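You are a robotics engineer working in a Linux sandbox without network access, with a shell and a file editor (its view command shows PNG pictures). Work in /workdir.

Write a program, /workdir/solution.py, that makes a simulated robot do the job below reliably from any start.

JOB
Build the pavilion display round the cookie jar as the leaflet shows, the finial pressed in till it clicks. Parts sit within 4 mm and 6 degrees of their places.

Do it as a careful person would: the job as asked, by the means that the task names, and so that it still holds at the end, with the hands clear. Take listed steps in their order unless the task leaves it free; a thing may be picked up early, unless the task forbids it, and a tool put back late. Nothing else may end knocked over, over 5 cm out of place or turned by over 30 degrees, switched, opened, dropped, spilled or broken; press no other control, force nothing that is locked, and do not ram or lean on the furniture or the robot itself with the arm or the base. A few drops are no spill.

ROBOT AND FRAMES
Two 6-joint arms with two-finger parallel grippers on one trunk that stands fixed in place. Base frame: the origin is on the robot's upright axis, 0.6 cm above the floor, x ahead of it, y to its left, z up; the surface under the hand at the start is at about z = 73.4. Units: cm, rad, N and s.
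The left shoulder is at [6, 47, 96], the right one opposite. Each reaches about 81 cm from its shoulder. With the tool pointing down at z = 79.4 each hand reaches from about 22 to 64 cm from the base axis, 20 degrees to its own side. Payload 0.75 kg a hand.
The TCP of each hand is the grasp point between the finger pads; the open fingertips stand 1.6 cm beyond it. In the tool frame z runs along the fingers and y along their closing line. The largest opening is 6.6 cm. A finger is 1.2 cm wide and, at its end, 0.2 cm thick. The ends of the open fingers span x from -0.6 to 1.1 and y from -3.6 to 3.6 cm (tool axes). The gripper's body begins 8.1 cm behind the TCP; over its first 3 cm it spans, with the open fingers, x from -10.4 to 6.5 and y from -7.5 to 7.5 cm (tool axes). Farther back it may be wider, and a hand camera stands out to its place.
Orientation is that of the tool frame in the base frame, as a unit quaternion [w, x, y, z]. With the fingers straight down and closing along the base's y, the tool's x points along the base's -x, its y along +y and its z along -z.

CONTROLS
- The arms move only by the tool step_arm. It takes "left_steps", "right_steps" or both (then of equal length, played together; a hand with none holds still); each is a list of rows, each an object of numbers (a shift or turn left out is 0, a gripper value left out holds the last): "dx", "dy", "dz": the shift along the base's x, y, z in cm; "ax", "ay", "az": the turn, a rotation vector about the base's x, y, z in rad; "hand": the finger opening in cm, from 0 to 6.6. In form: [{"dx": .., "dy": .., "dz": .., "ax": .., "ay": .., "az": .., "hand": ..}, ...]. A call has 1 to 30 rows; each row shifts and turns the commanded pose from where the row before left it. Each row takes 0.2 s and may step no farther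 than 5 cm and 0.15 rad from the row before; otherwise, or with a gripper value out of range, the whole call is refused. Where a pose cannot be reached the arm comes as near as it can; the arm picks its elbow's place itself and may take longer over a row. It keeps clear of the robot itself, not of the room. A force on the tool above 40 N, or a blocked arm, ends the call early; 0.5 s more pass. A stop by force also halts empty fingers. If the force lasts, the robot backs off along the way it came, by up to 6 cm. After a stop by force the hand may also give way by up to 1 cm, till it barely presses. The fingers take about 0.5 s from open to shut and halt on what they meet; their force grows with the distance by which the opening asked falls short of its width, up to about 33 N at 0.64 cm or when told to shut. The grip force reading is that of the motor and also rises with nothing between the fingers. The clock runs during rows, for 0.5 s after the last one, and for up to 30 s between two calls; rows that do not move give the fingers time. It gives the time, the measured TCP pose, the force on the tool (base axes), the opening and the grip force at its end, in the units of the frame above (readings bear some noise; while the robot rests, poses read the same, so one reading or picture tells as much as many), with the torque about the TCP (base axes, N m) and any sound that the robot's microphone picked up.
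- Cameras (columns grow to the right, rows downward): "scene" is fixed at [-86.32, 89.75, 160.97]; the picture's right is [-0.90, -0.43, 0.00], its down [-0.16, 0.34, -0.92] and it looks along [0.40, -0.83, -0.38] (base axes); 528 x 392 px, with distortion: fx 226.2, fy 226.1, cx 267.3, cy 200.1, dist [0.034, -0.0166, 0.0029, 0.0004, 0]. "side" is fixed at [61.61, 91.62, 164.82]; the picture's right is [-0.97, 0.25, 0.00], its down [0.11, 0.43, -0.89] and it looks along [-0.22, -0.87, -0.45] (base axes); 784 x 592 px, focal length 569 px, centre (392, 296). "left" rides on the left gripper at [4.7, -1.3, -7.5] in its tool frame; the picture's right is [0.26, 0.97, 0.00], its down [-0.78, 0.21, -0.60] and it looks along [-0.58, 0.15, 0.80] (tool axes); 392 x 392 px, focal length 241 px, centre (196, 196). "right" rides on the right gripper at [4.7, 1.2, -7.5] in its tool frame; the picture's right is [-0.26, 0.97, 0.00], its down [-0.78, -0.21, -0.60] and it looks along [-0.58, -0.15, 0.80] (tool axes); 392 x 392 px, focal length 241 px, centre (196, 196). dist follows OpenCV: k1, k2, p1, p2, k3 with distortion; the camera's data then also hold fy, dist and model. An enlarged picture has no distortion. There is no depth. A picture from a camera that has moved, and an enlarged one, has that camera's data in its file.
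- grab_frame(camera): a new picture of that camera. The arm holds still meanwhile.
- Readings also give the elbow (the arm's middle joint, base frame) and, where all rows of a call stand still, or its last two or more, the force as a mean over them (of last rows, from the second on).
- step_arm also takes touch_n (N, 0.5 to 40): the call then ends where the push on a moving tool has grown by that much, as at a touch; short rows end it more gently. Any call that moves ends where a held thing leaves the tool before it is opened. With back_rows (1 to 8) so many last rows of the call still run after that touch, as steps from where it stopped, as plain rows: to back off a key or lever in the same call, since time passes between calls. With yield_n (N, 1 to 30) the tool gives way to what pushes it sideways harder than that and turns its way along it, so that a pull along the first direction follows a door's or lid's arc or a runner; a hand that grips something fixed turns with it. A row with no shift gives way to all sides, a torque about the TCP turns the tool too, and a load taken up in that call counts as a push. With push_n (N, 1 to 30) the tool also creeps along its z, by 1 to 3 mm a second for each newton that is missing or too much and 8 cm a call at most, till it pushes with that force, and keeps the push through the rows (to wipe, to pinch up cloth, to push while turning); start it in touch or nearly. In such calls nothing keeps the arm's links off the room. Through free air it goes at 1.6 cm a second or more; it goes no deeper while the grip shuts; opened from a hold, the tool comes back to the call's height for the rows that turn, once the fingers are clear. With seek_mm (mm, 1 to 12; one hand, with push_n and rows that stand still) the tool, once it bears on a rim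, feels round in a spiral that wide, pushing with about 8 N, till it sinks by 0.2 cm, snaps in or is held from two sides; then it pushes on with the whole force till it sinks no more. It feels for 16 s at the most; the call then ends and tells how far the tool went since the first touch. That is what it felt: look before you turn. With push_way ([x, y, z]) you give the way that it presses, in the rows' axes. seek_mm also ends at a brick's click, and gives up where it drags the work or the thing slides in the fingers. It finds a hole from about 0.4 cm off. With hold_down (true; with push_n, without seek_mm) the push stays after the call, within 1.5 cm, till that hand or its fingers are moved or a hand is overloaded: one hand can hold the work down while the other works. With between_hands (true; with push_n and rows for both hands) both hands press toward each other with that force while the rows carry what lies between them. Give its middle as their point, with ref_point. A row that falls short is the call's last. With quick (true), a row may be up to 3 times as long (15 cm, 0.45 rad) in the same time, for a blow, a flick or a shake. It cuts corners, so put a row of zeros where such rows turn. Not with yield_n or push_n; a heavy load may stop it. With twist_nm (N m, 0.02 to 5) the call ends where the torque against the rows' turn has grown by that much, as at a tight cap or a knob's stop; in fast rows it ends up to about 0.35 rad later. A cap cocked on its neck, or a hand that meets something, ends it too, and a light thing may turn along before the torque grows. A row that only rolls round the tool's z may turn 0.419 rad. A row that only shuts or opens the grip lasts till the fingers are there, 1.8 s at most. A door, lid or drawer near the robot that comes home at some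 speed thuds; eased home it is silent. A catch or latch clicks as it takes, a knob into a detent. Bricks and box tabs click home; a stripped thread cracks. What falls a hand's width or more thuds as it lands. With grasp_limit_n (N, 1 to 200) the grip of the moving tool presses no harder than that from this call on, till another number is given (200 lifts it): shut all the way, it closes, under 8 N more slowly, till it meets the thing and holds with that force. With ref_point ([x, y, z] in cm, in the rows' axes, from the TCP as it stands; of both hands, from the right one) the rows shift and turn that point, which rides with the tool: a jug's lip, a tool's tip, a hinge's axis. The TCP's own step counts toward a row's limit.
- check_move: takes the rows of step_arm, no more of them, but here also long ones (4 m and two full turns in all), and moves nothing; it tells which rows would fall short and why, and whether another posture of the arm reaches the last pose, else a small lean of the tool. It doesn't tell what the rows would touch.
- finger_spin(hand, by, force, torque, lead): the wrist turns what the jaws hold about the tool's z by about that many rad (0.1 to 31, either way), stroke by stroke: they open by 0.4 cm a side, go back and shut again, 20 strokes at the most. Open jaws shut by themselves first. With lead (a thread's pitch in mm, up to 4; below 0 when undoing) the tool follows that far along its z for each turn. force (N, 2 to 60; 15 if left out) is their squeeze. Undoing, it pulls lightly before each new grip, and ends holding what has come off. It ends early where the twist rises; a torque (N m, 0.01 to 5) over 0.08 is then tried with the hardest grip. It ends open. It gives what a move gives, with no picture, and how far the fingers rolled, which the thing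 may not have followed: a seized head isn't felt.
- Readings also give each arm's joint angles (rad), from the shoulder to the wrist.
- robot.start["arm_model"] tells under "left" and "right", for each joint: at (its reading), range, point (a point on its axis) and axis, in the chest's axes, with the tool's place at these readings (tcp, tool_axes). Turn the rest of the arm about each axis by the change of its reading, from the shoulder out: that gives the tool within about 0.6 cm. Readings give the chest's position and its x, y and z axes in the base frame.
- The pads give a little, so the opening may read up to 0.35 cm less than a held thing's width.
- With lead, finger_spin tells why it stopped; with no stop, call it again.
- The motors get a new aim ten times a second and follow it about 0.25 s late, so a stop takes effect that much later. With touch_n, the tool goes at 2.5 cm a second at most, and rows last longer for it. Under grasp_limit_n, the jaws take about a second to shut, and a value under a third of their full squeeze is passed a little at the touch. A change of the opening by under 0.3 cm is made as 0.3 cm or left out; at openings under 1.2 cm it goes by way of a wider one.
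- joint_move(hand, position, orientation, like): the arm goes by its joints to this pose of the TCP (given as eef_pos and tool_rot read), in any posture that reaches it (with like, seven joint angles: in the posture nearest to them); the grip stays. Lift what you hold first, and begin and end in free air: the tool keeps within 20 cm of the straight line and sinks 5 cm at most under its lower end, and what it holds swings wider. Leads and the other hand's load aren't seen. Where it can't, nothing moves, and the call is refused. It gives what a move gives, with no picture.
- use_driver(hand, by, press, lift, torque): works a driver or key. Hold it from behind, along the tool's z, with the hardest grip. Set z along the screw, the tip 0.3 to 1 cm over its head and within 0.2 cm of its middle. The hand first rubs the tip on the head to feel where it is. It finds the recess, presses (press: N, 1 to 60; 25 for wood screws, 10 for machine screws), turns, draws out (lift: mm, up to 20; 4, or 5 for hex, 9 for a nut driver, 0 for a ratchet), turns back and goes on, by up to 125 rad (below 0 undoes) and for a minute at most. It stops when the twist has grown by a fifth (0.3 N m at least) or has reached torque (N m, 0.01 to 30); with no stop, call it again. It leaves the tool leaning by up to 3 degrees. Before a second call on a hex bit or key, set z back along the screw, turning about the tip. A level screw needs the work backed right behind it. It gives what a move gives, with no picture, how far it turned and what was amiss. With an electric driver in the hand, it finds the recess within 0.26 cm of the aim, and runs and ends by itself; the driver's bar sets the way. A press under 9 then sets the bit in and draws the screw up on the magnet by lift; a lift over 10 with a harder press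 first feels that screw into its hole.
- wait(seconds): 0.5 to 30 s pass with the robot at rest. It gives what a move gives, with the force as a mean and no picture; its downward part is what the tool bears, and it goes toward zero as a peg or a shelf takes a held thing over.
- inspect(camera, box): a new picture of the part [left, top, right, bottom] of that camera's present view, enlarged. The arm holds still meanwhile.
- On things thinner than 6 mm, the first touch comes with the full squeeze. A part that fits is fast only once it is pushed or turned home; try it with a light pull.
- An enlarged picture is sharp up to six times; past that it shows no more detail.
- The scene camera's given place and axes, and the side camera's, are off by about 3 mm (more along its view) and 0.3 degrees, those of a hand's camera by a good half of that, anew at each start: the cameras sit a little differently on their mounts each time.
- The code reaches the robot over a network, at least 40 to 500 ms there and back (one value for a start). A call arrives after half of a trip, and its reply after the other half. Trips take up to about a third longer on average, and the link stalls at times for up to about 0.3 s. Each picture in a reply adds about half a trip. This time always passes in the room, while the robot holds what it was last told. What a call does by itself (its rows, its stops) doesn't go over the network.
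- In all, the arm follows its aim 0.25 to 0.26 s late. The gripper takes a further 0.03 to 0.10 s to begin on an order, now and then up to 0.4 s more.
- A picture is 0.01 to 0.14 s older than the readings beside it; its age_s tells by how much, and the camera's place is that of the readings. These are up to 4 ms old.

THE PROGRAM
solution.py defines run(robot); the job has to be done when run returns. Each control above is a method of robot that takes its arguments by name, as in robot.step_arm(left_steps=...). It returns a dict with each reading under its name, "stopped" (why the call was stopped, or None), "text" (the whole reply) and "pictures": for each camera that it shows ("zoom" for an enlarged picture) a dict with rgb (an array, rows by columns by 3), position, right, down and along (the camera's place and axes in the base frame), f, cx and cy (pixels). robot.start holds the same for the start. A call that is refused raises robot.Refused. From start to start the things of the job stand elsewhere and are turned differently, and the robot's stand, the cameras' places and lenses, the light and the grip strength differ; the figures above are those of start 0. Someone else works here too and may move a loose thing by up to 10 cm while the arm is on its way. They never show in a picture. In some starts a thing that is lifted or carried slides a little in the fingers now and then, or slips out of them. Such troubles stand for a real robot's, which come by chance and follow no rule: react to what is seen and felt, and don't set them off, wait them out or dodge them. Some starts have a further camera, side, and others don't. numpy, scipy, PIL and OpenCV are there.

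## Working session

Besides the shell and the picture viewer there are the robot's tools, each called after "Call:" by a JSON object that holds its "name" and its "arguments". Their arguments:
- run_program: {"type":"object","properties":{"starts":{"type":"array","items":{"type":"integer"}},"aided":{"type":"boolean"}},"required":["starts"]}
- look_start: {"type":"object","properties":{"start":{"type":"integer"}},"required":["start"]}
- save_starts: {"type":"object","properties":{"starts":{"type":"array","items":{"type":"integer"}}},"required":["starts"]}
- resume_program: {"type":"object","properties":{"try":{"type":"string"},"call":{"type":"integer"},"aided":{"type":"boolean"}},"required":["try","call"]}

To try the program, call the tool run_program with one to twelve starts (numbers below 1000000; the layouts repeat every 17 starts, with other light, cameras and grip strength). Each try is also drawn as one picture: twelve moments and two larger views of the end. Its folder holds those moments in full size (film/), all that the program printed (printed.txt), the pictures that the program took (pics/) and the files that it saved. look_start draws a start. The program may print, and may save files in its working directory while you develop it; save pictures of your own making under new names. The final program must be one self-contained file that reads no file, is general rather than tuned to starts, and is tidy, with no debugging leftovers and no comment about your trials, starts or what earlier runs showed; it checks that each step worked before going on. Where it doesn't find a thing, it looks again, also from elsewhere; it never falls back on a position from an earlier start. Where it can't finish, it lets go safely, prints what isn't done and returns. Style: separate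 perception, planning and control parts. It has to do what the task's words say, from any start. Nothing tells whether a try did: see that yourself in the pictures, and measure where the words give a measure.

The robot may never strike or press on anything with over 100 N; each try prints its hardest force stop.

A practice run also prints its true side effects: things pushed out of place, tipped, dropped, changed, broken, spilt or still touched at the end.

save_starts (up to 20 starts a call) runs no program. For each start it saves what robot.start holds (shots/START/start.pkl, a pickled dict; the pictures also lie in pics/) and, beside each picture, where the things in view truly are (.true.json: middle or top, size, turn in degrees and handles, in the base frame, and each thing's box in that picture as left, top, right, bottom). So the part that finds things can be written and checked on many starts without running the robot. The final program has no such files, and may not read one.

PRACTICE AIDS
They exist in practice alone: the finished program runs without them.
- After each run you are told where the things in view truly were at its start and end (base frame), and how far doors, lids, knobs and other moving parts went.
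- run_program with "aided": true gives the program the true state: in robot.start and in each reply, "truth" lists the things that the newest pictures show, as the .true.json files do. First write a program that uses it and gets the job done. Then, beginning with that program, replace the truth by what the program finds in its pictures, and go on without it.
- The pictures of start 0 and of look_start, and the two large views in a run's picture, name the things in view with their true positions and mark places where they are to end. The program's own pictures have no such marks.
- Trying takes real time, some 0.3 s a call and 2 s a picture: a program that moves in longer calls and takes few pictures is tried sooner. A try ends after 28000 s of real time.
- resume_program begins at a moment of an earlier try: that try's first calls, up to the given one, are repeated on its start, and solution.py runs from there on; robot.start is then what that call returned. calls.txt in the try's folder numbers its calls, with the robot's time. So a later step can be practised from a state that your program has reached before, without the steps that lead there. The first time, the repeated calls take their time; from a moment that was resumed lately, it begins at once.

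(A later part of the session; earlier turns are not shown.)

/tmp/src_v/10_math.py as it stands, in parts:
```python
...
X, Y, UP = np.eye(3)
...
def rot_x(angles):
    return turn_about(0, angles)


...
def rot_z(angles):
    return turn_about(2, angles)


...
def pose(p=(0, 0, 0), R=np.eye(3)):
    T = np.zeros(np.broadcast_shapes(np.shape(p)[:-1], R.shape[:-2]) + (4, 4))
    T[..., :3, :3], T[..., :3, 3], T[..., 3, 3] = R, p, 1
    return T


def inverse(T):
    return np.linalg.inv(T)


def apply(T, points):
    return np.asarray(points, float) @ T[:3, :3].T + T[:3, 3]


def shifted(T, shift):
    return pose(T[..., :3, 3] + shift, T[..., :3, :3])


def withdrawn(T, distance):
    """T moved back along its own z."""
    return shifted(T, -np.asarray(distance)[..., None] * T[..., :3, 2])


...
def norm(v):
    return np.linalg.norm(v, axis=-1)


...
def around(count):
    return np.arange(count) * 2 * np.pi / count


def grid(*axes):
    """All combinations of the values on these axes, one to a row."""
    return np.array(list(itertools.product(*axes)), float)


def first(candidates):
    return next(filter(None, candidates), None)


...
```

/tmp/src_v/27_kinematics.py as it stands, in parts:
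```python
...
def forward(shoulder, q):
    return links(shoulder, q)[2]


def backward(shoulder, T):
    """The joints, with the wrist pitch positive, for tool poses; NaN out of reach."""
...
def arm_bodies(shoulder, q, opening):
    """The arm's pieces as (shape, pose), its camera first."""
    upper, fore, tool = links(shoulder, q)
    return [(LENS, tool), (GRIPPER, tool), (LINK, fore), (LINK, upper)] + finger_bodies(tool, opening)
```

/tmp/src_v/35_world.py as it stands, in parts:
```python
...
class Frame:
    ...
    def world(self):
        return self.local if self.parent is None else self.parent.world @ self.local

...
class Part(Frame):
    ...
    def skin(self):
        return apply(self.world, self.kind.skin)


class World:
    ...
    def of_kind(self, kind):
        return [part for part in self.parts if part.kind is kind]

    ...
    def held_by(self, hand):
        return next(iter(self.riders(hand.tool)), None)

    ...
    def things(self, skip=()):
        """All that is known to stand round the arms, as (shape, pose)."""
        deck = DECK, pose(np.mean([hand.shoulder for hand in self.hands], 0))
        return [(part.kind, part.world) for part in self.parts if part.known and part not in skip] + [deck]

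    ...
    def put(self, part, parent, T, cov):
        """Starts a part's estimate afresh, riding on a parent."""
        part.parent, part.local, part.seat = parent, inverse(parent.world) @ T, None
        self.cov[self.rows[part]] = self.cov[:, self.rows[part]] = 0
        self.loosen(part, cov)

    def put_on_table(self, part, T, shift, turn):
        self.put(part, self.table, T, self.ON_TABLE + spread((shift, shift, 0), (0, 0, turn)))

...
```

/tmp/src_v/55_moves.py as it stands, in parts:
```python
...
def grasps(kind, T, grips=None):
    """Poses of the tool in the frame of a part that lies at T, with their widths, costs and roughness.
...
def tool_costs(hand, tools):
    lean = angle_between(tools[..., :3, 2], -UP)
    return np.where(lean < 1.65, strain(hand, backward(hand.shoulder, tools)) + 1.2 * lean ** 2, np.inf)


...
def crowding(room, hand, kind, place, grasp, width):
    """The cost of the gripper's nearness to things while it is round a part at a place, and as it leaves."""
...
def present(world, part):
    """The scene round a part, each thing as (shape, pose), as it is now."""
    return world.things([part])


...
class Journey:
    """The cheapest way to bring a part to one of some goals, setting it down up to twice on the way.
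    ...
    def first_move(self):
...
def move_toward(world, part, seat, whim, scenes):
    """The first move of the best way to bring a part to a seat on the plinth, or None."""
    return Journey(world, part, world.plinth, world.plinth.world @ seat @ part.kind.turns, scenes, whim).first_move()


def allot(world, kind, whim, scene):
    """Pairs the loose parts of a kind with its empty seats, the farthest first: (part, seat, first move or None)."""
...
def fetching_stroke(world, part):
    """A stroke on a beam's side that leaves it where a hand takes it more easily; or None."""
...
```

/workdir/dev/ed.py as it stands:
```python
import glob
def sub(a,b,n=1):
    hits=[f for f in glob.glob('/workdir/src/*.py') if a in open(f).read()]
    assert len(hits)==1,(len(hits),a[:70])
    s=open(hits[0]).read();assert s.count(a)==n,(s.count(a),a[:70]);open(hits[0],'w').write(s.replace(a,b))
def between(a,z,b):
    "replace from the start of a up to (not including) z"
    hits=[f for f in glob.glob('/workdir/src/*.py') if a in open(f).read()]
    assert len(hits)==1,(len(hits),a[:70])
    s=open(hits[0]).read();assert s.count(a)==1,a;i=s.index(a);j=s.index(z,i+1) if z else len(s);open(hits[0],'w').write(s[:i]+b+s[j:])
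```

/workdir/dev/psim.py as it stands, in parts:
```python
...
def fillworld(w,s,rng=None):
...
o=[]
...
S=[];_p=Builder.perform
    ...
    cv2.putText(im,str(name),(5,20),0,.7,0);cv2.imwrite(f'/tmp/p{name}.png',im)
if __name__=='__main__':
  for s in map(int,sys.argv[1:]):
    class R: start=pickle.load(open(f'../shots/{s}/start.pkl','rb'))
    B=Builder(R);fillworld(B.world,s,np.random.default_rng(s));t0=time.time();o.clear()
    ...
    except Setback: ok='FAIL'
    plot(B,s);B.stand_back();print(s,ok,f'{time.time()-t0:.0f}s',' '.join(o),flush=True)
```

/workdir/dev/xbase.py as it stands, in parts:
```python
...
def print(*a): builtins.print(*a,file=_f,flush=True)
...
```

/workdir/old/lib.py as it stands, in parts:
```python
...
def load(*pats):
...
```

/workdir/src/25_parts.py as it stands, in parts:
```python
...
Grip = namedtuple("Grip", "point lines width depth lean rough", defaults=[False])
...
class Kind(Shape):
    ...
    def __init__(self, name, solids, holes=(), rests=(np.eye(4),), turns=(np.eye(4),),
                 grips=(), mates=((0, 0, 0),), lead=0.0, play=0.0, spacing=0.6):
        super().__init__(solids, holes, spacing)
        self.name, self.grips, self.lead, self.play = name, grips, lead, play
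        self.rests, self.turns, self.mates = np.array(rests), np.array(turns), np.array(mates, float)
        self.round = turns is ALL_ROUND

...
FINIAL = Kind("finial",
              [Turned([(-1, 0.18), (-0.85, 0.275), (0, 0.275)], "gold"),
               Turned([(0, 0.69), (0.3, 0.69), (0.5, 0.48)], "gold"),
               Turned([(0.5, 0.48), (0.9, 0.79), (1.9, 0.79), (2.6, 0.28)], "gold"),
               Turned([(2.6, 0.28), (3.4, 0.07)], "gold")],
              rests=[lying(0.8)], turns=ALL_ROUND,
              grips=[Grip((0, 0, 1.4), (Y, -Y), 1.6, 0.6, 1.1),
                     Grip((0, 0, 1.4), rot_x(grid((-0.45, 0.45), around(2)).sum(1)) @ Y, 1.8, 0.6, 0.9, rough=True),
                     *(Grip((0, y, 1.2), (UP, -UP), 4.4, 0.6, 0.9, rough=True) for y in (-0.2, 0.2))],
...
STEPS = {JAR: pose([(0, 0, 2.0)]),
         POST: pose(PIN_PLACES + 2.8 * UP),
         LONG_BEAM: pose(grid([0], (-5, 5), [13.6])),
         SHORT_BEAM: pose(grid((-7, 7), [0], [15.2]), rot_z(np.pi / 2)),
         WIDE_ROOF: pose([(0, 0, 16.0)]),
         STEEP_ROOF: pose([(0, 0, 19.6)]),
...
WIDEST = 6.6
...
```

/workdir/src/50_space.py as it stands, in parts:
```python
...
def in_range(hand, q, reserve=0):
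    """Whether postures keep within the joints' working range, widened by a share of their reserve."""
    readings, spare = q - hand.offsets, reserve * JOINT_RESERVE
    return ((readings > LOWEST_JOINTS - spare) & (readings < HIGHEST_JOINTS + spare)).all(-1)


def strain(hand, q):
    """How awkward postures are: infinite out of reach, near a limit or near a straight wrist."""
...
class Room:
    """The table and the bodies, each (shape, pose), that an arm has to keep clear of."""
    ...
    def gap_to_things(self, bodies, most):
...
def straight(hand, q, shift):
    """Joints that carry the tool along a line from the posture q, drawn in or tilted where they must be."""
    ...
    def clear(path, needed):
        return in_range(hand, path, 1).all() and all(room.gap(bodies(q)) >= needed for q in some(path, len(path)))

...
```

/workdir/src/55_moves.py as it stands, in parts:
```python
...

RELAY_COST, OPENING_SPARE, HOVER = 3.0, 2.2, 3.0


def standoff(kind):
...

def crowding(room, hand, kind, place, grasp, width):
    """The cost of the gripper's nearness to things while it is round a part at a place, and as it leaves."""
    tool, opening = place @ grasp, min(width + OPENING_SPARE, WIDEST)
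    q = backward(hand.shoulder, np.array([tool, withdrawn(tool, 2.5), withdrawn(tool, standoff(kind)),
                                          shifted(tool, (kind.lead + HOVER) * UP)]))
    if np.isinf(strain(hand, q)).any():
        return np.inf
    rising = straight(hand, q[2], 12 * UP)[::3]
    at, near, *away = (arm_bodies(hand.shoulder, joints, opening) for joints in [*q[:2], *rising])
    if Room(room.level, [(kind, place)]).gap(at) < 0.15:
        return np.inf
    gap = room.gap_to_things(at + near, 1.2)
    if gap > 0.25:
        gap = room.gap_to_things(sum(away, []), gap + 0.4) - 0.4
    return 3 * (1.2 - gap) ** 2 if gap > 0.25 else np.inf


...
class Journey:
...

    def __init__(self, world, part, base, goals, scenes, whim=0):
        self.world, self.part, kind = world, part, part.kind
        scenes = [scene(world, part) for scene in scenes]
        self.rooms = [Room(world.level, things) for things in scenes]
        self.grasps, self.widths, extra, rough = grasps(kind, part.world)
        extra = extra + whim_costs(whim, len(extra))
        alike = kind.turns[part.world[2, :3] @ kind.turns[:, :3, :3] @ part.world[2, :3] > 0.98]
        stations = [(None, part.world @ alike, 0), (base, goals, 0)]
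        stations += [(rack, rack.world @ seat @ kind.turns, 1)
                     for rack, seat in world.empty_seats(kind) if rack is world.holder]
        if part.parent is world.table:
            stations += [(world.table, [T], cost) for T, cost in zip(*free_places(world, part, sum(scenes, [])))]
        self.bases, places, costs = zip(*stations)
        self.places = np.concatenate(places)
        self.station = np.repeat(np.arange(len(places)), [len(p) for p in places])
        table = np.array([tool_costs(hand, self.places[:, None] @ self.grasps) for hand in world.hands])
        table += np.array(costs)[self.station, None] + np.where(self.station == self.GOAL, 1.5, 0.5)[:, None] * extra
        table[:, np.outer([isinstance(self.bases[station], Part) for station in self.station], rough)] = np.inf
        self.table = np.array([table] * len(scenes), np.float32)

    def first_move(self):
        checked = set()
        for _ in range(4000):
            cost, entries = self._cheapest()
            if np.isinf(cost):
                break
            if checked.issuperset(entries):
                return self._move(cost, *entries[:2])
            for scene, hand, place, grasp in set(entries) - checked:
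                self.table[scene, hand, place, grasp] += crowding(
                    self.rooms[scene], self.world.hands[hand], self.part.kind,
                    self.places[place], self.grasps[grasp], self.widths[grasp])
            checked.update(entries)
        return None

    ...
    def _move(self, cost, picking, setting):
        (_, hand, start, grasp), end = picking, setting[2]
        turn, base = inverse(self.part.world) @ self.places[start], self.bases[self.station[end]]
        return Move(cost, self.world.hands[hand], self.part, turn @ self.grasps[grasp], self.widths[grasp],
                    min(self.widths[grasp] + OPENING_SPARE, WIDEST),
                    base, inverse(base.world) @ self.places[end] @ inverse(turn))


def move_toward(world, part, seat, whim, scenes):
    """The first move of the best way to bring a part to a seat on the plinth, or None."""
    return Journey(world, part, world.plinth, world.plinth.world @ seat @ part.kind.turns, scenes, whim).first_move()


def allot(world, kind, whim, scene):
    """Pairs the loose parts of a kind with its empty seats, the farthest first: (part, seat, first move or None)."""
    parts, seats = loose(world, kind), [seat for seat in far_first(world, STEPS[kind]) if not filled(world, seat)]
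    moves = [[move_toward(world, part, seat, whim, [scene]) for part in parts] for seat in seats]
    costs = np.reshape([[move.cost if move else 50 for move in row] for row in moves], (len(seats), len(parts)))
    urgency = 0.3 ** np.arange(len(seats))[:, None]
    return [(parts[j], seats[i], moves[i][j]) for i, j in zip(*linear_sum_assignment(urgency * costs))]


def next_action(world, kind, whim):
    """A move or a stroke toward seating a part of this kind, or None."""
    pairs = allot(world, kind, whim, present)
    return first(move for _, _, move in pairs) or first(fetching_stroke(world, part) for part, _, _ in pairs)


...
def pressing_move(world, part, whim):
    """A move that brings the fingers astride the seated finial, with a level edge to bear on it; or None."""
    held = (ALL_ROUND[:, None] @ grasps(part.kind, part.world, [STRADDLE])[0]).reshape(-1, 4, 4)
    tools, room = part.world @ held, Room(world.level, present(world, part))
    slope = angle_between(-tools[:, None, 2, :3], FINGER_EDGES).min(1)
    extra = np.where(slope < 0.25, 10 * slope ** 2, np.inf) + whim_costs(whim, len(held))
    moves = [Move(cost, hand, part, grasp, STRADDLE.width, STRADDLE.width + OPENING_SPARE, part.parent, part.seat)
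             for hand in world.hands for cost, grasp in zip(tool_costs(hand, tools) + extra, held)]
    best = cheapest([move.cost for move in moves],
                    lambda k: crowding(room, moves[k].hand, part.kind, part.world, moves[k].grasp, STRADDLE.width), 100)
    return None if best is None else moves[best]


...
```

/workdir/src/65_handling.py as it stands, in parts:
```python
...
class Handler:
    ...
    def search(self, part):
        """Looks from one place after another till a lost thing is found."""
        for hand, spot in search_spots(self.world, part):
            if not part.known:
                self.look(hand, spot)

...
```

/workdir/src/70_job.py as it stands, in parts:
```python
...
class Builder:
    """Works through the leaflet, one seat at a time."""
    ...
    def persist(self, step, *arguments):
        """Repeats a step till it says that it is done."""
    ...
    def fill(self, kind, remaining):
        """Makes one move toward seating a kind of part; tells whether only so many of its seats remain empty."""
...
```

View /tmp/m.png

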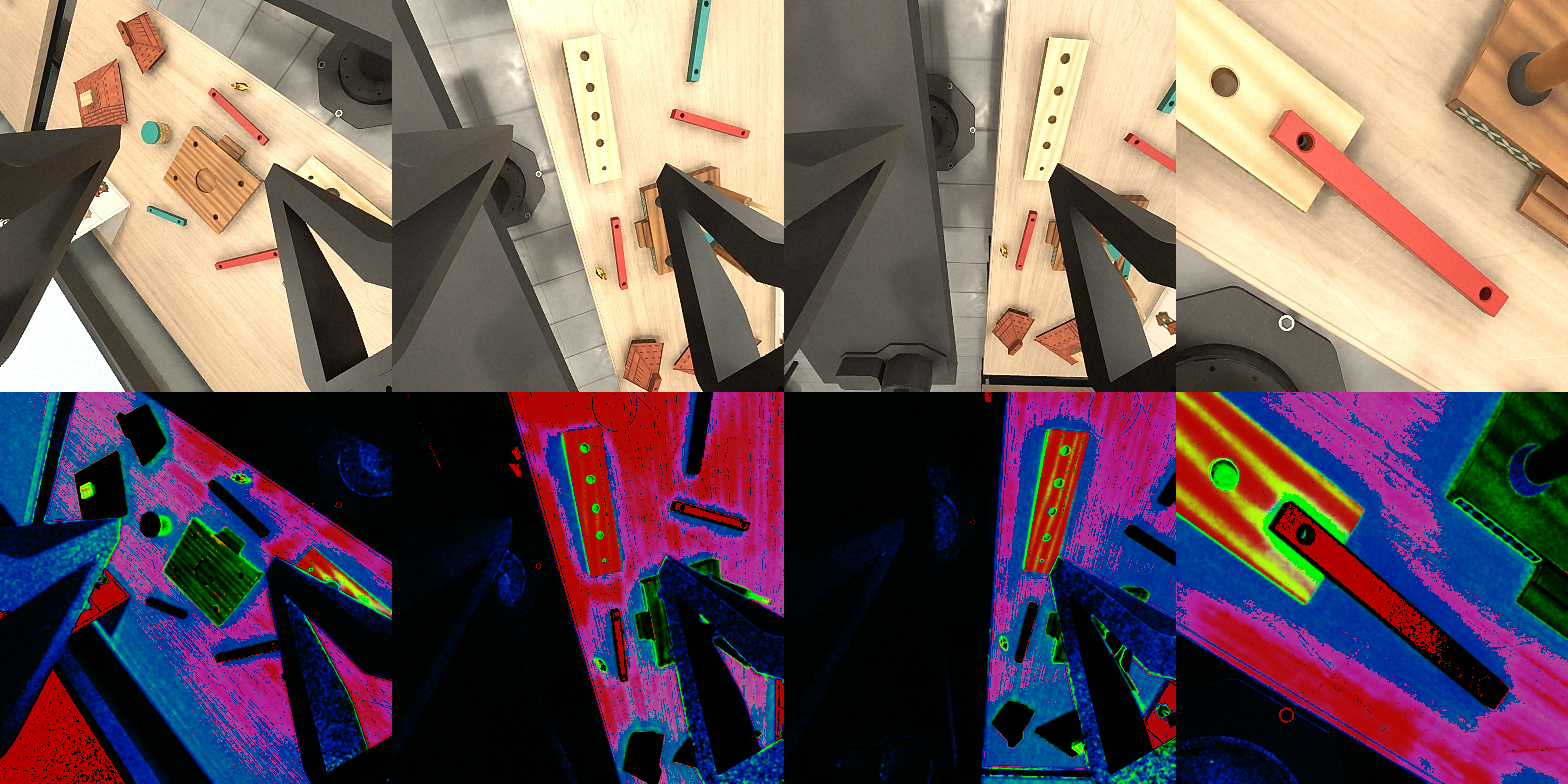

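```bash
cd /workdir/dev; grep -h -A8 'PICK finial.*open \(4.0\|6.6\)' ../runs/0*/out.txt | grep -E 'PICK|held|SETBACK' | cut -c1-130; cat > pmc.py <<'E'
import psim,lib,builtins,copy
from psim import *
lib.print=lambda *a:0
K={k.name[:2]:k for k in STEPS}
def setup(s,kind,seed):
    class R: start=pickle.load(open(f'../shots/{s}/start.pkl','rb'))
    B=Builder(R);rng=np.random.default_rng(seed*100+s);w=B.world;fillworld(w,s,rng)
    if s in(2,14): B.persist(B.site_plinth)
    for k in itertools.takewhile(lambda k:k is not kind,STEPS):
        for p,seat in zip(w.of_kind(k),STEPS[k]): w.put(p,w.plinth,w.plinth.world@seat,w.IN_SEAT);p.seat=seat
    p=w.of_kind(kind)[rng.integers(len(w.of_kind(kind)))];tree=cKDTree(np.vstack([q.skin[q.skin[:,2]<w.level+8] for q in w.parts if q is not p and q.known]+[w.brink])[:,:2])
    for _ in range(500):
        m=p.middle;T=pose(m+rot_z(rng.uniform(0,6.3))@X*rng.uniform(4,10),rot_z(rng.uniform(-1.3,1.3) if kind is FINIAL else rng.uniform(-.5,.5)))@shifted(p.world,-m)
        if tree.query(apply(T,kind.skin)[:,:2])[0].min()>1: break
    w.put_on_table(p,T,0,0);return B,w,p
if __name__=='__main__':
  kinds,seeds=sys.argv[1].split(','),eval(sys.argv[2])
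  for s in map(int,sys.argv[3:]):
    for kn in kinds:
      for seed in seeds:
        B,w,p=setup(s,K[kn],seed);o.clear();S.clear();m=p.middle;t0=time.time();B.SETBACKS_PER_STEP=2
        try:
            for r in reversed(range(len(STEPS[p.kind]))): B.persist(B.fill,p.kind,r)
            ok='ok'
        except Setback: ok='FAIL'
        print(s,kn,seed,ok,f'{time.time()-t0:.0f}s',m[:2].round(),apply(inverse(w.plinth.world),m)[:2].round(),[round(norm((m-h.shoulder)[:2])) for h in w.hands],' '.join(o),flush=True)
E
cat > mc.sh <<'E'
(python pmc.py $1 "$2" 0 2 4 6 8 10 12 15 16 > /tmp/a.txt 2>&1 & python pmc.py $1 "$2" 1 3 5 7 9 11 13 14 > /tmp/b.txt 2>&1; wait); sort -n /tmp/a.txt /tmp/b.txt > $3; awk '{print $2,$4}' $3 | sort | uniq -c; grep FAIL $3 | cut -c1-170
E
sh mc.sh fi 'range(8)' /tmp/fi0.txt
```

```text
[635] PICK finial left cost 7.3 lean 0.30>0.30 open 6.6 at [52.71  8.21 74.06] to table [39.78  7.18  0.8 ] t=866 real=1301 cpu=42
[646]   held 4.29
[229] PICK finial right cost 6.2 lean 0.15>0.15 open 6.6 at [ 57.4  -17.78  75.21] to table [ 51.88 -55.81   0.8 ] t=317 real=341 
[240]   held 4.29
[767] PICK finial left cost 9.4 lean 0.30>0.30 open 6.6 at [38.13 16.53 75.45] to table [38.92 35.49  0.8 ] t=999 real=1771 cpu=50
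[778]   held 4.29
[637] PICK finial left cost 6.5 lean 0.30>0.30 open 6.6 at [52.64  8.13 73.76] to table [29.82 -9.22  0.8 ] t=904 real=1017 cpu=51
[650]   held 4.28
[683] PICK finial right cost 7.5 lean 0.45>0.45 open 6.6 at [ 31.13 -20.67  74.49] to table [ 45.25 -66.93   0.8 ] t=1106 real=118
[697]   held 4.28
[740] PICK finial left cost 9.2 lean 0.30>0.30 open 6.6 at [38.11 16.55 73.81] to table [28.91 38.49  0.8 ] t=982 real=1214 cpu=73
[751]   held 4.29
[659] PICK finial right cost 7.0 lean 0.00>0.00 open 6.6 at [ 27.19 -32.39  74.1 ] to table [ 40.94 -66.57   0.8 ] t=922 real=1337
[672]   held 4.28
[659] PICK finial left cost 7.2 lean 0.30>0.30 open 6.6 at [52.64  8.13 73.71] to table [38.78 10.18  0.8 ] t=929 real=1201 cpu=56
[672]   held 4.28
[158] PICK finial right cost 6.2 lean 0.15>0.15 open 6.6 at [ 57.29 -18.84  74.36] to table [ 51.06 -64.8    0.8 ] t=265 real=298 
[168]   held 4.29
[745] PICK finial left cost 9.4 lean 0.30>0.30 open 6.6 at [38.1  16.58 75.58] to table [25.92 38.49  0.8 ] t=953 real=1112 cpu=57
[756]   held 4.28
[139] PICK finial right cost 6.2 lean 0.15>0.15 open 6.6 at [ 57.59 -18.72  75.35] to table [ 47.95 -64.8    0.8 ] t=208 real=350 
[149]   held 4.31
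[727] PICK finial left cost 9.3 lean 0.30>0.30 open 6.6 at [38.05 16.5  73.89] to table [28.91 38.49  0.8 ] t=982 real=1206 cpu=87
[738]   held 4.29
[727] PICK finial left cost 9.4 lean 0.30>0.30 open 6.6 at [38.09 16.56 75.02] to table [25.91 38.49  0.8 ] t=1108 real=1268 cpu=7
[742]   held 4.29
[662] PICK finial right cost 7.0 lean 0.00>0.00 open 6.6 at [ 27.19 -32.41  74.35] to table [ 40.95 -66.57   0.8 ] t=1062 real=124
[675]   held 4.29
[739] PICK finial left cost 9.4 lean 0.30>0.30 open 6.6 at [38.14 16.55 75.72] to table [25.91 38.49  0.8 ] t=1096 real=1396 cpu=7
[750]   held 4.28
     10 fi FAIL
    126 fi ok
1 fi 0 FAIL 8s [ 48. -11.] [12. -1.] [72, 56] <NO FINIAL CAN BE BROUGHT TO ITS SEAT>
1 fi 4 FAIL 5s [ 56. -10.] [19.  1.] [75, 62] <NO FINIAL CAN BE BROUGHT TO ITS SEAT>
1 fi 5 FAIL 8s [ 50. -13.] [14. -2.] [74, 56] <NO FINIAL CAN BE BROUGHT TO ITS SEAT>
5 fi 0 FAIL 9s [ 29. -20.] [-4. 15.] [71, 36] <NO FINIAL CAN BE BROUGHT TO ITS SEAT>
5 fi 2 FAIL 8s [ 30. -26.] [-9. 12.] [77, 32] <NO FINIAL CAN BE BROUGHT TO ITS SEAT>
5 fi 5 FAIL 9s [ 32. -25.] [-8. 11.] [77, 34] <NO FINIAL CAN BE BROUGHT TO ITS SEAT>
8 fi 3 FAIL 3s [68.  6.] [ 18. -15.] [74, 81] <NO FINIAL CAN BE BROUGHT TO ITS SEAT>
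8 fi 7 FAIL 3s [66.  2.] [ 14. -14.] [75, 78] <NO FINIAL CAN BE BROUGHT TO ITS SEAT>
12 fi 3 FAIL 7s [ 54. -16.] [14. -5.] [79, 57] <NO FINIAL CAN BE BROUGHT TO ITS SEAT>
12 fi 4 FAIL 5s [58. -8.] [18.  2.] [76, 65] <NO FINIAL CAN BE BROUGHT TO ITS SEAT>
```

```bash
cd /workdir/dev; sh mc.sh co,wi,st 'range(4)' /tmp/ro0.txt
```

```text
     68 co ok
     68 st ok
     68 wi ok
```

```bash
cd /workdir/runs; python - <<'E'
import glob,re,numpy as np
n=0
for f in sorted(glob.glob('0[12]*/out.txt')):
    if f<'018': continue
    n+=1;L=open(f).read().splitlines();last=None;pend=None;k=0
    for l in L:
        m=re.search(r'(PICK|DRAW) (\w+) .*?\[ *([-\d.]+) +([-\d.]+)',l)
        if m:
            cur=(m[2],np.array([float(m[3]),float(m[4])]));k+=1
            if pend and pend[0]==cur[0]: print(f[:-8],pend[2],cur[0],pend[1].round(),(cur[1]-pend[1]).round(1),end=' | ');pend=None
            last=cur
        if 'SETBACK' in l and 'not where it was' in l and last and not pend: pend=(*last,k)
print(n)
E
```

```text
018_start170001 13 steep [ 30. -63.] [ 1.6 -4.9] | 018_start170007 9 long0 [47. 10.] [ 0.2 -0.2] | 018_start170007 14 short0 [ 61. -27.] [2.9 6.7] | 018_start170010 10 short1 [58.  4.] [-12.6  -9.1] | 018_start170013 1 jar [ 52. -36.] [-0. -0.] | 018_start170015 15 finial [ 33. -12.] [-1.7 -8.3] | 018_start39 2 short1 [66. 20.] [ 4.3 -3. ] | 020_start1001 1 jar [ 60. -34.] [-0. -0.] | 020_start1004 9 long0 [ 64. -23.] [2.6 7.1] | 021_start1016 1 jar [ 52. -36.] [ 0. -0.] | 021_start1021 14 steep [ 36. -24.] [ 0.  -0.6] | 021_start170013 10 short0 [52.  5.] [-4.9 -4.8] | 022_start1024 11 short1 [39. 12.] [ 2.9 -8.5] | 022_start1025 2 short1 [66. 20.] [-5.5  6.8] | 022_start1027 9 long0 [47. 12.] [ 5.  -4.7] | 022_start1032 14 wide [ 54. -39.] [-2.  -8.9] | 023_start2002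 6 long0 [ 50. -21.] [6.7 1.7] | 023_start2003 12 short1 [46. 21.] [-5.5 -2.5] | 023_start2004 1 jar [ 60. -35.] [0. 0.] | 023_start2004 16 finial [ 33. -12.] [4.9 4.2] | 023_start2005 14 steep [ 40. -39.] [-3.1 -4.8] | 023_start2013 11 short0 [30. -9.] [-0.7 -8. ] | 024_start183849 10 short1 [ 45. -36.] [7.2 0.6] | 024_start357419 8 long1 [46. 18.] [-5.9  1.4] | 024_start469122 10 long0 [ 30. -12.] [ 0.9 -5.5] | 024_start562509 1 jar [ 53. -36.] [0.3 0.2] | 024_start562509 2 jar [ 53. -36.] [0.1 0. ] | 024_start562509 3 jar [ 53. -36.] [-0.  0.] | 024_start562509 4 jar [ 53. -36.] [-0.6  0.5] | 024_start649510 14 wide [ 56. -38.] [ 1.9 -8.8] | 024_start724258 2 short0 [64. -1.] [-2.3 -8. ] | 024_start895640 2 short0 [59. -7.] [ 3.8 -7.5] | 026_start794646 7 long0 [42.  0.] [1.7 8.7] | 026_start811655 1 jar [ 38. -56.] [-5.5 -1.8] | 027_start53898 2 long0 [50.  5.] [-6.6  2.2] | 98
```

```bash
cd /workdir/dev; sh mc.sh lo,sh 'range(3)' /tmp/be0.txt
```

```text
      3 lo FAIL
     48 lo ok
     10 sh FAIL
     41 sh ok
0 sh 2 FAIL 7s [ 73. -19.] [-19. -19.] [94, 73] sh:r0(0.1) <NO SHORT BEAM CAN BE BROUGHT TO ITS SEAT>
1 lo 0 FAIL 10s [69.  4.] [32. 15.] [76, 81] DRAW-lo:r[-6. -6.] lo:r7(0.2)* lo:r0(0.0) <NO LONG BEAM CAN BE BROUGHT TO ITS SEAT>
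1 lo 1 FAIL 9s [73. -7.] [37.  4.] [86, 78] DRAW-lo:l[-6.  5.] lo:l3(0.7) <NO LONG BEAM CAN BE BROUGHT TO ITS SEAT>
1 lo 2 FAIL 10s [76. 10.] [39. 21.] [79, 90] DRAW-lo:r[-6. -6.] lo:r7(0.2)* lo:r0(0.0) <NO LONG BEAM CAN BE BROUGHT TO ITS SEAT>
3 sh 0 FAIL 5s [66. -4.] [-3. 15.] [79, 74] sh:l4(0.6) <NO SHORT BEAM CAN BE BROUGHT TO ITS SEAT>
3 sh 1 FAIL 5s [ 74. -13.] [ 6. 22.] [90, 76] sh:l4(0.6) <NO SHORT BEAM CAN BE BROUGHT TO ITS SEAT>
3 sh 2 FAIL 7s [ 71. -16.] [ 9. 20.] [90, 72] sh:l4(0.6) DRAW-sh:r[1. 3.] <NO SHORT BEAM CAN BE BROUGHT TO ITS SEAT>
5 sh 2 FAIL 27s [65. -3.] [ 21. -16.] [77, 73] DRAW-sh:l[-7. -4.] DRAW-sh:l[-1. -3.] DRAW-sh:l[-8.  2.] sh:l6(0.3)* sh:r1(0.3) <NO SHORT BEAM CAN BE BROUGHT TO ITS SEAT>
7 sh 2 FAIL 5s [71. 10.] [-25. -13.] [75, 86] sh:l5(0.9) <NO SHORT BEAM CAN BE BROUGHT TO ITS SEAT>
9 sh 0 FAIL 10s [74.  7.] [ 24. -17.] [79, 87] sh:l5(0.1)* sh:r1(0.6) <NO SHORT BEAM CAN BE BROUGHT TO ITS SEAT>
11 sh 1 FAIL 20s [ 55. -10.] [-13. -19.] [75, 61] sh:r1(0.5) <NO SHORT BEAM CAN BE BROUGHT TO ITS SEAT>
11 sh 2 FAIL 37s [ 28. -35.] [13.  7.] [85, 25] sh:r9(0.5)* sh:r0(0.0) <NO SHORT BEAM CAN BE BROUGHT TO ITS SEAT>
12 sh 0 FAIL 10s [70. 23.] [32. 33.] [69, 95] sh:l8(0.6)* sh:r0(0.1) <NO SHORT BEAM CAN BE BROUGHT TO ITS SEAT>
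```

```bash
cd /workdir/dev; cat > pf.py <<'E'
from pmc import *
C=[l.split()[:3] for l in open(sys.argv[1]) if 'FAIL' in l][int(sys.argv[2])::2]
for s,kn,seed in C:
        s=int(s);seed=int(seed)
        B,w,p=setup(s,K[kn],max(seed,0));o.clear();S.clear();t0=time.time();B.SETBACKS_PER_STEP=3
        if seed<0:
            T=pose(w.level*UP,rot_z(np.radians(-147+180)))@FINIAL.rests[0];w.put_on_table(p,shifted(T,((30.6,-24.2,0)-apply(T,p.kind.middle))*(1,1,0)),0,0)
        m=p.middle
        try:
            for r in reversed(range(len(STEPS[p.kind]))): B.persist(B.fill,p.kind,r)
            ok='ok'
        except Setback: ok='FAIL'
        print(s,kn,seed,ok,f'{time.time()-t0:.0f}s',m[:2].round(),apply(inverse(w.plinth.world),m)[:2].round(),[round(norm((m-h.shoulder)[:2])) for h in w.hands],' '.join(o).replace('CAN BE BROUGHT TO ITS SEAT',''),flush=True)
E
echo "5 fi -1 FAIL" >> /tmp/fi0.txt
echo '(python pf.py $1 0 > /tmp/a.txt 2>&1 & python pf.py $1 1 > /tmp/b.txt 2>&1; wait); sort -n /tmp/a.txt /tmp/b.txt | cut -c1-170' > pf.sh
cat > /tmp/e.py <<'E'
from ed import *
sub("""Grip((0, 0, 1.4), rot_x(grid((-0.45, 0.45), around(2)).sum(1)) @ Y, 1.8, 0.6, 0.9, rough=True),""",
"""*(Grip((0, 0, 1.4), rot_x(slant + around(2)) @ Y, 1.8, 0.6, 0.9, rough=True)
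                       for slant in (-0.4, 0.4, -0.8, 0.8)),""")
E
PYTHONPATH=. python /tmp/e.py; sh pf.sh /tmp/fi0.txt; cat ../src/27_kinematics.py | sed -n 1,54p
```

```text
1 fi 0 FAIL 18s [ 48. -11.] [12. -1.] [72, 56] <NO FINIAL >
1 fi 4 FAIL 11s [ 56. -10.] [19.  1.] [75, 62] <NO FINIAL >
1 fi 5 ok 24s [ 50. -13.] [14. -2.] [74, 56] fi:r10(0.9>0.9)* fi:r2(0.6>1.0)
5 fi -1 FAIL 16s [ 31. -24.] [-8. 12.] [75, 34] <NO FINIAL >
5 fi 0 FAIL 21s [ 29. -20.] [-4. 15.] [71, 36] <NO FINIAL >
5 fi 2 ok 33s [ 30. -26.] [-9. 12.] [77, 32] fi:r9(0.6>0.6)* fi:r2(0.6>1.0)
5 fi 5 FAIL 21s [ 32. -25.] [-8. 11.] [77, 34] <NO FINIAL >
8 fi 3 FAIL 5s [68.  6.] [ 18. -15.] [74, 81] <NO FINIAL >
8 fi 7 FAIL 6s [66.  2.] [ 14. -14.] [75, 78] <NO FINIAL >
12 fi 3 ok 40s [ 54. -16.] [14. -5.] [79, 57] fi:r7(0.6>0.6)* fi:r2(0.6>1.0)
12 fi 4 FAIL 10s [58. -8.] [18.  2.] [76, 65] <NO FINIAL >
# =============================================================================
# Models: kinematics. Joints: waist, shoulder, elbow, forearm roll, wrist pitch, tool roll
# =============================================================================

UPPER_ARM, FOREARM, HAND_LENGTH = np.array([5.95, 0, 30.0]), 30.0, 19.98
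UPPER_LENGTH, UPPER_BEND = norm(UPPER_ARM), np.arctan2(UPPER_ARM[0], UPPER_ARM[2])


def links(shoulder, q):
    """The poses of the upper arm, the forearm and the tool."""
    upper = rot_z(q[0]) @ rot_y(q[1])
    fore = upper @ rot_y(q[2])
    tool = fore @ rot_z(q[3]) @ rot_y(q[4]) @ rot_z(q[5])
    elbow = shoulder + upper @ UPPER_ARM
    return (pose(shoulder, upper @ rot_y(UPPER_BEND)), pose(elbow, fore),
            pose(elbow + FOREARM * fore[:, 2] + HAND_LENGTH * tool[:, 2], tool))


def forward(shoulder, q):
    return links(shoulder, q)[2]


def backward(shoulder, T):
    """The joints, with the wrist pitch positive, for tool poses; NaN out of reach."""
    wrist = withdrawn(T, HAND_LENGTH)[..., :3, 3] - shoulder
    cosine = (norm(wrist) ** 2 - UPPER_LENGTH ** 2 - FOREARM ** 2) / (2 * UPPER_LENGTH * FOREARM)
    bend = np.arccos(np.where(np.abs(cosine) < 1, cosine, np.nan))
    waist, elbow = heading(wrist), bend + UPPER_BEND
    lift = (np.arctan2(norm(wrist[..., :2]), wrist[..., 2]) - UPPER_BEND
            - np.arctan2(FOREARM * np.sin(bend), UPPER_LENGTH + FOREARM * np.cos(bend)))
    M = rot_y(-lift - elbow) @ rot_z(-waist) @ T[..., :3, :3]
    return np.stack([waist, lift, elbow, heading(M[..., 2]), np.arccos(np.clip(M[..., 2, 2], -1, 1)),
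                     np.arctan2(M[..., 2, 1], -M[..., 2, 0])], -1)


def joint_twists(shoulder, q, point):
    """The twist about a point that each joint makes, one to a column."""
    upper, fore, tool = links(shoulder, q)
    wrist = withdrawn(tool, HAND_LENGTH)[:3, 3]
    pivots = np.array([shoulder, shoulder, fore[:3, 3], wrist, wrist, wrist])
    axes = np.array([UP, upper[:3, 1], fore[:3, 1], fore[:3, 2], fore[:3, :3] @ rot_z(q[3]) @ Y, tool[:3, 2]])
    return np.hstack([np.cross(axes, point - pivots), axes]).T


def finger_bodies(tool, opening):
    return [(shape, shifted(tool, side * opening / 2 * tool[:3, 1])) for side, shape in FINGERS.items()]


def arm_bodies(shoulder, q, opening):
    """The arm's pieces as (shape, pose), its camera first."""
    upper, fore, tool = links(shoulder, q)
    return [(LENS, tool), (GRIPPER, tool), (LINK, fore), (LINK, upper)] + finger_bodies(tool, opening)
```

```bash
cd /workdir/dev; cat > t37.py <<'E'
from pmc import *
for s,seed in eval(sys.argv[1]):
  B,w,p=setup(s,FINIAL,max(seed,0))
  if seed<0: T=pose(w.level*UP,rot_z(np.radians(33)))@FINIAL.rests[0];w.put_on_table(p,shifted(T,((30.6,-24.2,0)-apply(T,p.kind.middle))*(1,1,0)),0,0)
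  print(s,seed,p.middle,apply(inverse(w.plinth.world),p.middle),(inverse(w.plinth.world)@p.world)[:3,2])
  G,W,C,Rg=grasps(FINIAL,p.world);th=present(w,p);room=Room(w.level,th)
  for h in w.hands:
    c=tool_costs(h,p.world@G);k=np.flatnonzero(np.isfinite(c))
    out=[]
    for i in k:
        tool=p.world@G[i];op=min(W[i]+2.2,6.6);q=backward(h.shoulder,np.array([tool,withdrawn(tool,2.5),withdrawn(tool,5),shifted(tool,4*UP)]))
        if not np.isfinite(q).all(): continue
        ris=straight(h,q[2],12*UP)[::3];at,near,*away=(arm_bodies(h.shoulder,j,op) for j in[*q[:2],*ris])
        g=min((Room(w.level,[t]).gap_to_things([b],3),getattr(t[0],'name','deck')+'/'+'LGFUff'[j%6]) for t in th for j,b in enumerate(at+near))
        out.append((round(g[0],2),round(room.gap_to_things(sum(away,[]),3),2),g[1],h.name,i,round(ln(tool),2),round(c[i],1),W[i],strain(h,q).max().round(1),round(crowding(room,h,FINIAL,p.world,G[i],W[i]),1)))
    for r in sorted(out)[::-1][:4]: print('   ',*r)
E
python t37.py '[(5,-1),(5,0),(5,5),(1,0),(1,4),(12,4)]'
```

```text
5 -1 [ 30.6 -24.2  75.6] [-7.519 12.253  0.8  ] [ 0.719 -0.695  0.   ]
    0.36 0.77 plinth/f right 166 0.75 1.4 1.8 0.9 inf
    0.36 0.29 wide roof/L right 165 0.6 1.6 1.8 1.1 inf
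    0.35 0.82 plinth/f right 167 0.9 1.8 1.8 1.0 inf
    0.34 0.34 deck/G right 216 0.45 0.3 4.4 0.1 inf
5 0 [ 29.089 -19.777  75.6  ] [-3.55  14.721  0.8  ] [-0.492 -0.87   0.   ]
    1.31 0.6 plinth/G left 193 0.9 3.2 1.8 2.2 inf
    1.31 0.47 plinth/G left 168 0.9 3.1 1.8 2.1 inf
    1.04 0.32 wide roof/G left 192 0.75 3.0 1.8 2.3 inf
    0.9 0.32 wide roof/G left 169 0.75 2.7 1.8 2.1 inf
    1.31 0.6 plinth/G right 193 0.9 1.0 1.8 0.0 inf
    1.31 0.47 plinth/G right 168 0.9 1.8 1.8 0.8 inf
    1.04 0.32 wide roof/G right 192 0.75 0.7 1.8 0.0 inf
    0.9 0.32 wide roof/G right 169 0.75 1.5 1.8 0.8 inf
5 5 [ 32.002 -25.139  75.6  ] [-8.118 10.676  0.8  ] [-0.645 -0.764  0.   ]
    0.62 0.27 plinth/f right 80 0.62 0.6 1.6 0.1 inf
    0.37 0.37 deck/G right 76 0.47 0.4 1.6 0.1 inf
    0.2 -0.62 plinth/f right 116 0.9 1.8 1.8 0.8 inf
    0.14 -0.9 plinth/f right 140 0.75 0.7 1.8 0.1 inf
1 0 [ 48.265 -10.766  74.7  ] [11.955 -0.557  0.8  ] [-0.196 -0.981  0.   ]
    -1.47 -1.65 post/G left 115 0.9 4.9 1.8 3.9 inf
    -2.99 -2.99 long beam/G left 143 0.75 3.7 1.8 inf inf
    -0.1 1.13 plinth/f right 154 0.9 2.9 1.8 1.9 inf
    -0.12 1.01 plinth/f right 155 0.9 2.9 1.8 1.9 inf
    -0.18 0.69 plinth/f right 153 0.75 1.3 1.8 0.6 inf
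    -0.29 0.23 plinth/f right 152 0.6 0.8 1.8 0.4 inf
1 4 [55.632 -9.585 74.7  ] [19.301  0.752  0.8  ] [-0.763 -0.646  0.   ]
    0.89 0.01 wide roof/G right 153 0.75 1.0 1.8 0.4 inf
    0.84 0.01 wide roof/G right 156 0.75 1.1 1.8 0.4 inf
    0.84 0.01 plinth/G right 155 0.9 1.6 1.8 0.6 inf
    0.84 0.01 plinth/G right 154 0.9 1.3 1.8 0.4 inf
12 4 [57.706 -8.084 75.2  ] [18.439  2.275  0.8  ] [-0.282 -0.96   0.   ]
    0.77 -1.61 post/G right 40 0.91 1.4 1.6 0.5 inf
    0.54 -1.61 wide roof/G right 50 0.91 1.5 1.6 0.5 inf
    0.52 -1.61 wide roof/G right 37 0.76 1.4 1.6 0.7 inf
    0.48 -1.22 wide roof/G right 34 0.62 2.1 1.6 1.6 inf
```

```bash
cd /workdir/dev; cat > /tmp/e.py <<'E'
from ed import *
sub('''
RELAY_COST, OPENING_SPARE, HOVER = 3.0, 2.2, 3.0
''','''# opening: how much wider than a part the fingers open. rising: the least gap as the arm rises straight
# up from the part; below zero it has to step aside first.
Leeway = namedtuple("Leeway", "opening rising")

ROOMY, CRAMPED = Leeway(2.2, 0.65), [Leeway(opening, -1.7) for opening in (2.2, 3.0, 1.2)]
RELAY_COST, HOVER = 3.0, 3.0
''')
sub('''def crowding(room, hand, kind, place, grasp, width):''','''def crowding(room, hand, kind, place, grasp, width, leeway=ROOMY):''')
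sub("min(width + OPENING_SPARE, WIDEST)","min(width + leeway.opening, WIDEST)")
sub('''    if gap > 0.25:
        gap = room.gap_to_things(sum(away, []), gap + 0.4) - 0.4
    return 3 * (1.2 - gap) ** 2 if gap > 0.25 else np.inf
''','''    gap = room.gap_to_things(sum(away, []), gap + 0.4) if gap > 0.25 else -np.inf
    return 3 * (1.6 - gap) ** 2 if gap > leeway.rising else np.inf
''')
sub('''    def __init__(self, world, part, base, goals, scenes, whim=0):
        self.world, self.part, kind = world, part, part.kind
''','''    def __init__(self, world, part, base, goals, scenes, whim=0, leeway=ROOMY):
        self.world, self.part, self.leeway, kind = world, part, leeway, part.kind
''')
sub("self.places[place], self.grasps[grasp], self.widths[grasp])","self.places[place], self.grasps[grasp], self.widths[grasp], self.leeway)")
sub("min(self.widths[grasp] + OPENING_SPARE, WIDEST)","min(self.widths[grasp] + self.leeway.opening, WIDEST)")
sub('''def move_toward(world, part, seat, whim, scenes):''','''def move_toward(world, part, seat, whim, scenes, leeway=ROOMY):''')
sub('''    return Journey(world, part, world.plinth, world.plinth.world @ seat @ part.kind.turns, scenes, whim).first_move()
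''','''    goals = world.plinth.world @ seat @ part.kind.turns
    return Journey(world, part, world.plinth, goals, scenes, whim, leeway).first_move()
''')
sub("def allot(world, kind, whim, scene):","def allot(world, kind, whim, scene, leeway=ROOMY):")
sub("move_toward(world, part, seat, whim, [scene]) for","move_toward(world, part, seat, whim, [scene], leeway) for")
sub('''    """A move or a stroke toward seating a part of this kind, or None."""''','''    """A move or a stroke toward seating a part of this kind, or None. A cramped move is the last resort."""''')
sub('''    return first(move for _, _, move in pairs) or first(fetching_stroke(world, part) for part, _, _ in pairs)
''','''    return (first(move for _, _, move in pairs) or first(fetching_stroke(world, part) for part, _, _ in pairs)
            or first(move for leeway in CRAMPED for _, _, move in allot(world, kind, whim, present, leeway)))
''')
sub("STRADDLE.width + OPENING_SPARE","STRADDLE.width + ROOMY.opening")
E
PYTHONPATH=. python /tmp/e.py; grep -n OPENING_SPARE ../src/*; sh pf.sh /tmp/fi0.txt
```

```text
1 fi 0 FAIL 73s [ 48. -11.] [12. -1.] [72, 56] <NO FINIAL >
1 fi 4 ok 44s [ 56. -10.] [19.  1.] [75, 62] fi:r14(0.3>0.3)* fi:r2(0.6>1.0)
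1 fi 5 ok 19s [ 50. -13.] [14. -2.] [74, 56] fi:r10(0.9>0.9)* fi:r2(0.6>1.0)
5 fi -1 ok 84s [ 31. -24.] [-8. 12.] [75, 34] fi:r11(0.5>0.5)* <THE RIGHT ARM HAS NO CLEAR WAY> <THE FINIAL COULD NOT BE SET DOWN WHERE IT SHOULD GO> fi:r12(0.5>0.5)* fi:
5 fi 0 ok 29s [ 29. -20.] [-4. 15.] [71, 36] fi:r11(0.3>0.3)* fi:r2(0.6>1.0)
5 fi 2 ok 29s [ 30. -26.] [-9. 12.] [77, 32] fi:r9(0.6>0.6)* fi:r2(0.6>1.0)
5 fi 5 ok 40s [ 32. -25.] [-8. 11.] [77, 34] fi:r12(0.5>0.5)* fi:r2(0.6>1.0)
8 fi 3 FAIL 20s [68.  6.] [ 18. -15.] [74, 81] <NO FINIAL >
8 fi 7 FAIL 20s [66.  2.] [ 14. -14.] [75, 78] <NO FINIAL >
12 fi 3 ok 37s [ 54. -16.] [14. -5.] [79, 57] fi:r7(0.6>0.6)* fi:r2(0.6>1.0)
12 fi 4 ok 33s [58. -8.] [18.  2.] [76, 65] fi:r30(0.6>0.6)* fi:r2(0.6>1.0)
```

```bash
cd /workdir/dev; cat > t38.py <<'E'
from pmc import *
B,w,p=setup(5,FINIAL,0)
T=pose(w.level*UP,rot_z(np.radians(33)))@FINIAL.rests[0];w.put_on_table(p,shifted(T,((30.6,-24.2,0)-apply(T,p.kind.middle))*(1,1,0)),0,0)
_r=lib.route
def route(world,hand,goal):
    r=_r(world,hand,goal)
    if r is None:
        load=world.held_by(hand);th=world.things([load])
        for q0 in(hand.joints,goal):
            print(forward(hand.shoulder,q0)[:3,3],q0)
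            for q in straight(hand,q0,24*UP)[::2]:
                b=arm_bodies(hand.shoulder,q,hand.opening);b+=[(load.kind,b[0][1]@load.local)] if load else []
                g=min((round(Room(w.level,[t]).gap_to_things([x],3),2),getattr(t[0],'name','deck')+'/'+'LGFUffp'[j]) for t in th for j,x in enumerate(b));print('   ',g,in_range(hand,q,1),q)
    return r
lib.route=route
try: B.fill(FINIAL,0)
except Setback: pass
print(o)
E
python t38.py | head -24
```

```text
[ 30.262 -23.68   77.908] [ 1.003  0.462  2.052 -0.531  0.897 -0.752]
    (np.float64(0.51), 'wide roof/G') True [ 1.003  0.462  2.052 -0.531  0.897 -0.752]
    (np.float64(-0.3), 'wide roof/G') True [ 1.003  0.387  2.048 -0.502  0.967 -0.801]
    (np.float64(-0.18), 'wide roof/G') True [ 1.003  0.317  2.035 -0.477  1.041 -0.847]
    (np.float64(0.29), 'wide roof/f') True [ 1.003  0.252  2.013 -0.456  1.118 -0.892]
    (np.float64(0.79), 'wide roof/f') True [ 1.003  0.195  1.982 -0.439  1.197 -0.933]
    (np.float64(0.97), 'wide roof/f') True [ 1.003  0.145  1.942 -0.426  1.279 -0.973]
    (np.float64(2.12), 'wide roof/f') True [ 1.003  0.102  1.894 -0.417  1.361 -1.011]
    (3, 'cookie jar/F') True [ 1.003  0.068  1.838 -0.411  1.445 -1.048]
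    (3, 'cookie jar/F') True [ 1.003  0.042  1.773 -0.407  1.528 -1.085]
[ 30.52  -50.662  79.608] [ 0.034  0.323  2.23  -0.27   0.998 -0.348]
    (3, 'cookie jar/F') True [ 0.034  0.323  2.23  -0.27   0.998 -0.348]
    (3, 'cookie jar/F') True [ 0.034  0.241  2.219 -0.256  1.088 -0.376]
    (3, 'cookie jar/F') True [ 0.034  0.164  2.2   -0.245  1.181 -0.402]
    (3, 'cookie jar/F') True [ 0.034  0.096  2.17  -0.237  1.276 -0.427]
    (3, 'cookie jar/F') True [ 0.034  0.036  2.132 -0.231  1.371 -0.45 ]
    (3, 'cookie jar/F') True [ 0.034 -0.015  2.086 -0.228  1.466 -0.473]
    (3, 'cookie jar/F') True [ 0.034 -0.057  2.031 -0.226  1.561 -0.495]
    (3, 'cookie jar/F') True [ 0.034 -0.09   1.967 -0.227  1.654 -0.516]
    (3, 'cookie jar/F') True [ 0.034 -0.114  1.896 -0.23   1.747 -0.538]
[ 30.262 -23.68   77.908] [ 1.003  0.462  2.052 -0.531  0.897 -0.752]
    (np.float64(0.51), 'wide roof/G') True [ 1.003  0.462  2.052 -0.531  0.897 -0.752]
    (np.float64(-0.3), 'wide roof/G') True [ 1.003  0.387  2.048 -0.502  0.967 -0.801]
    (np.float64(-0.18), 'wide roof/G') True [ 1.003  0.317  2.035 -0.477  1.041 -0.847]
```

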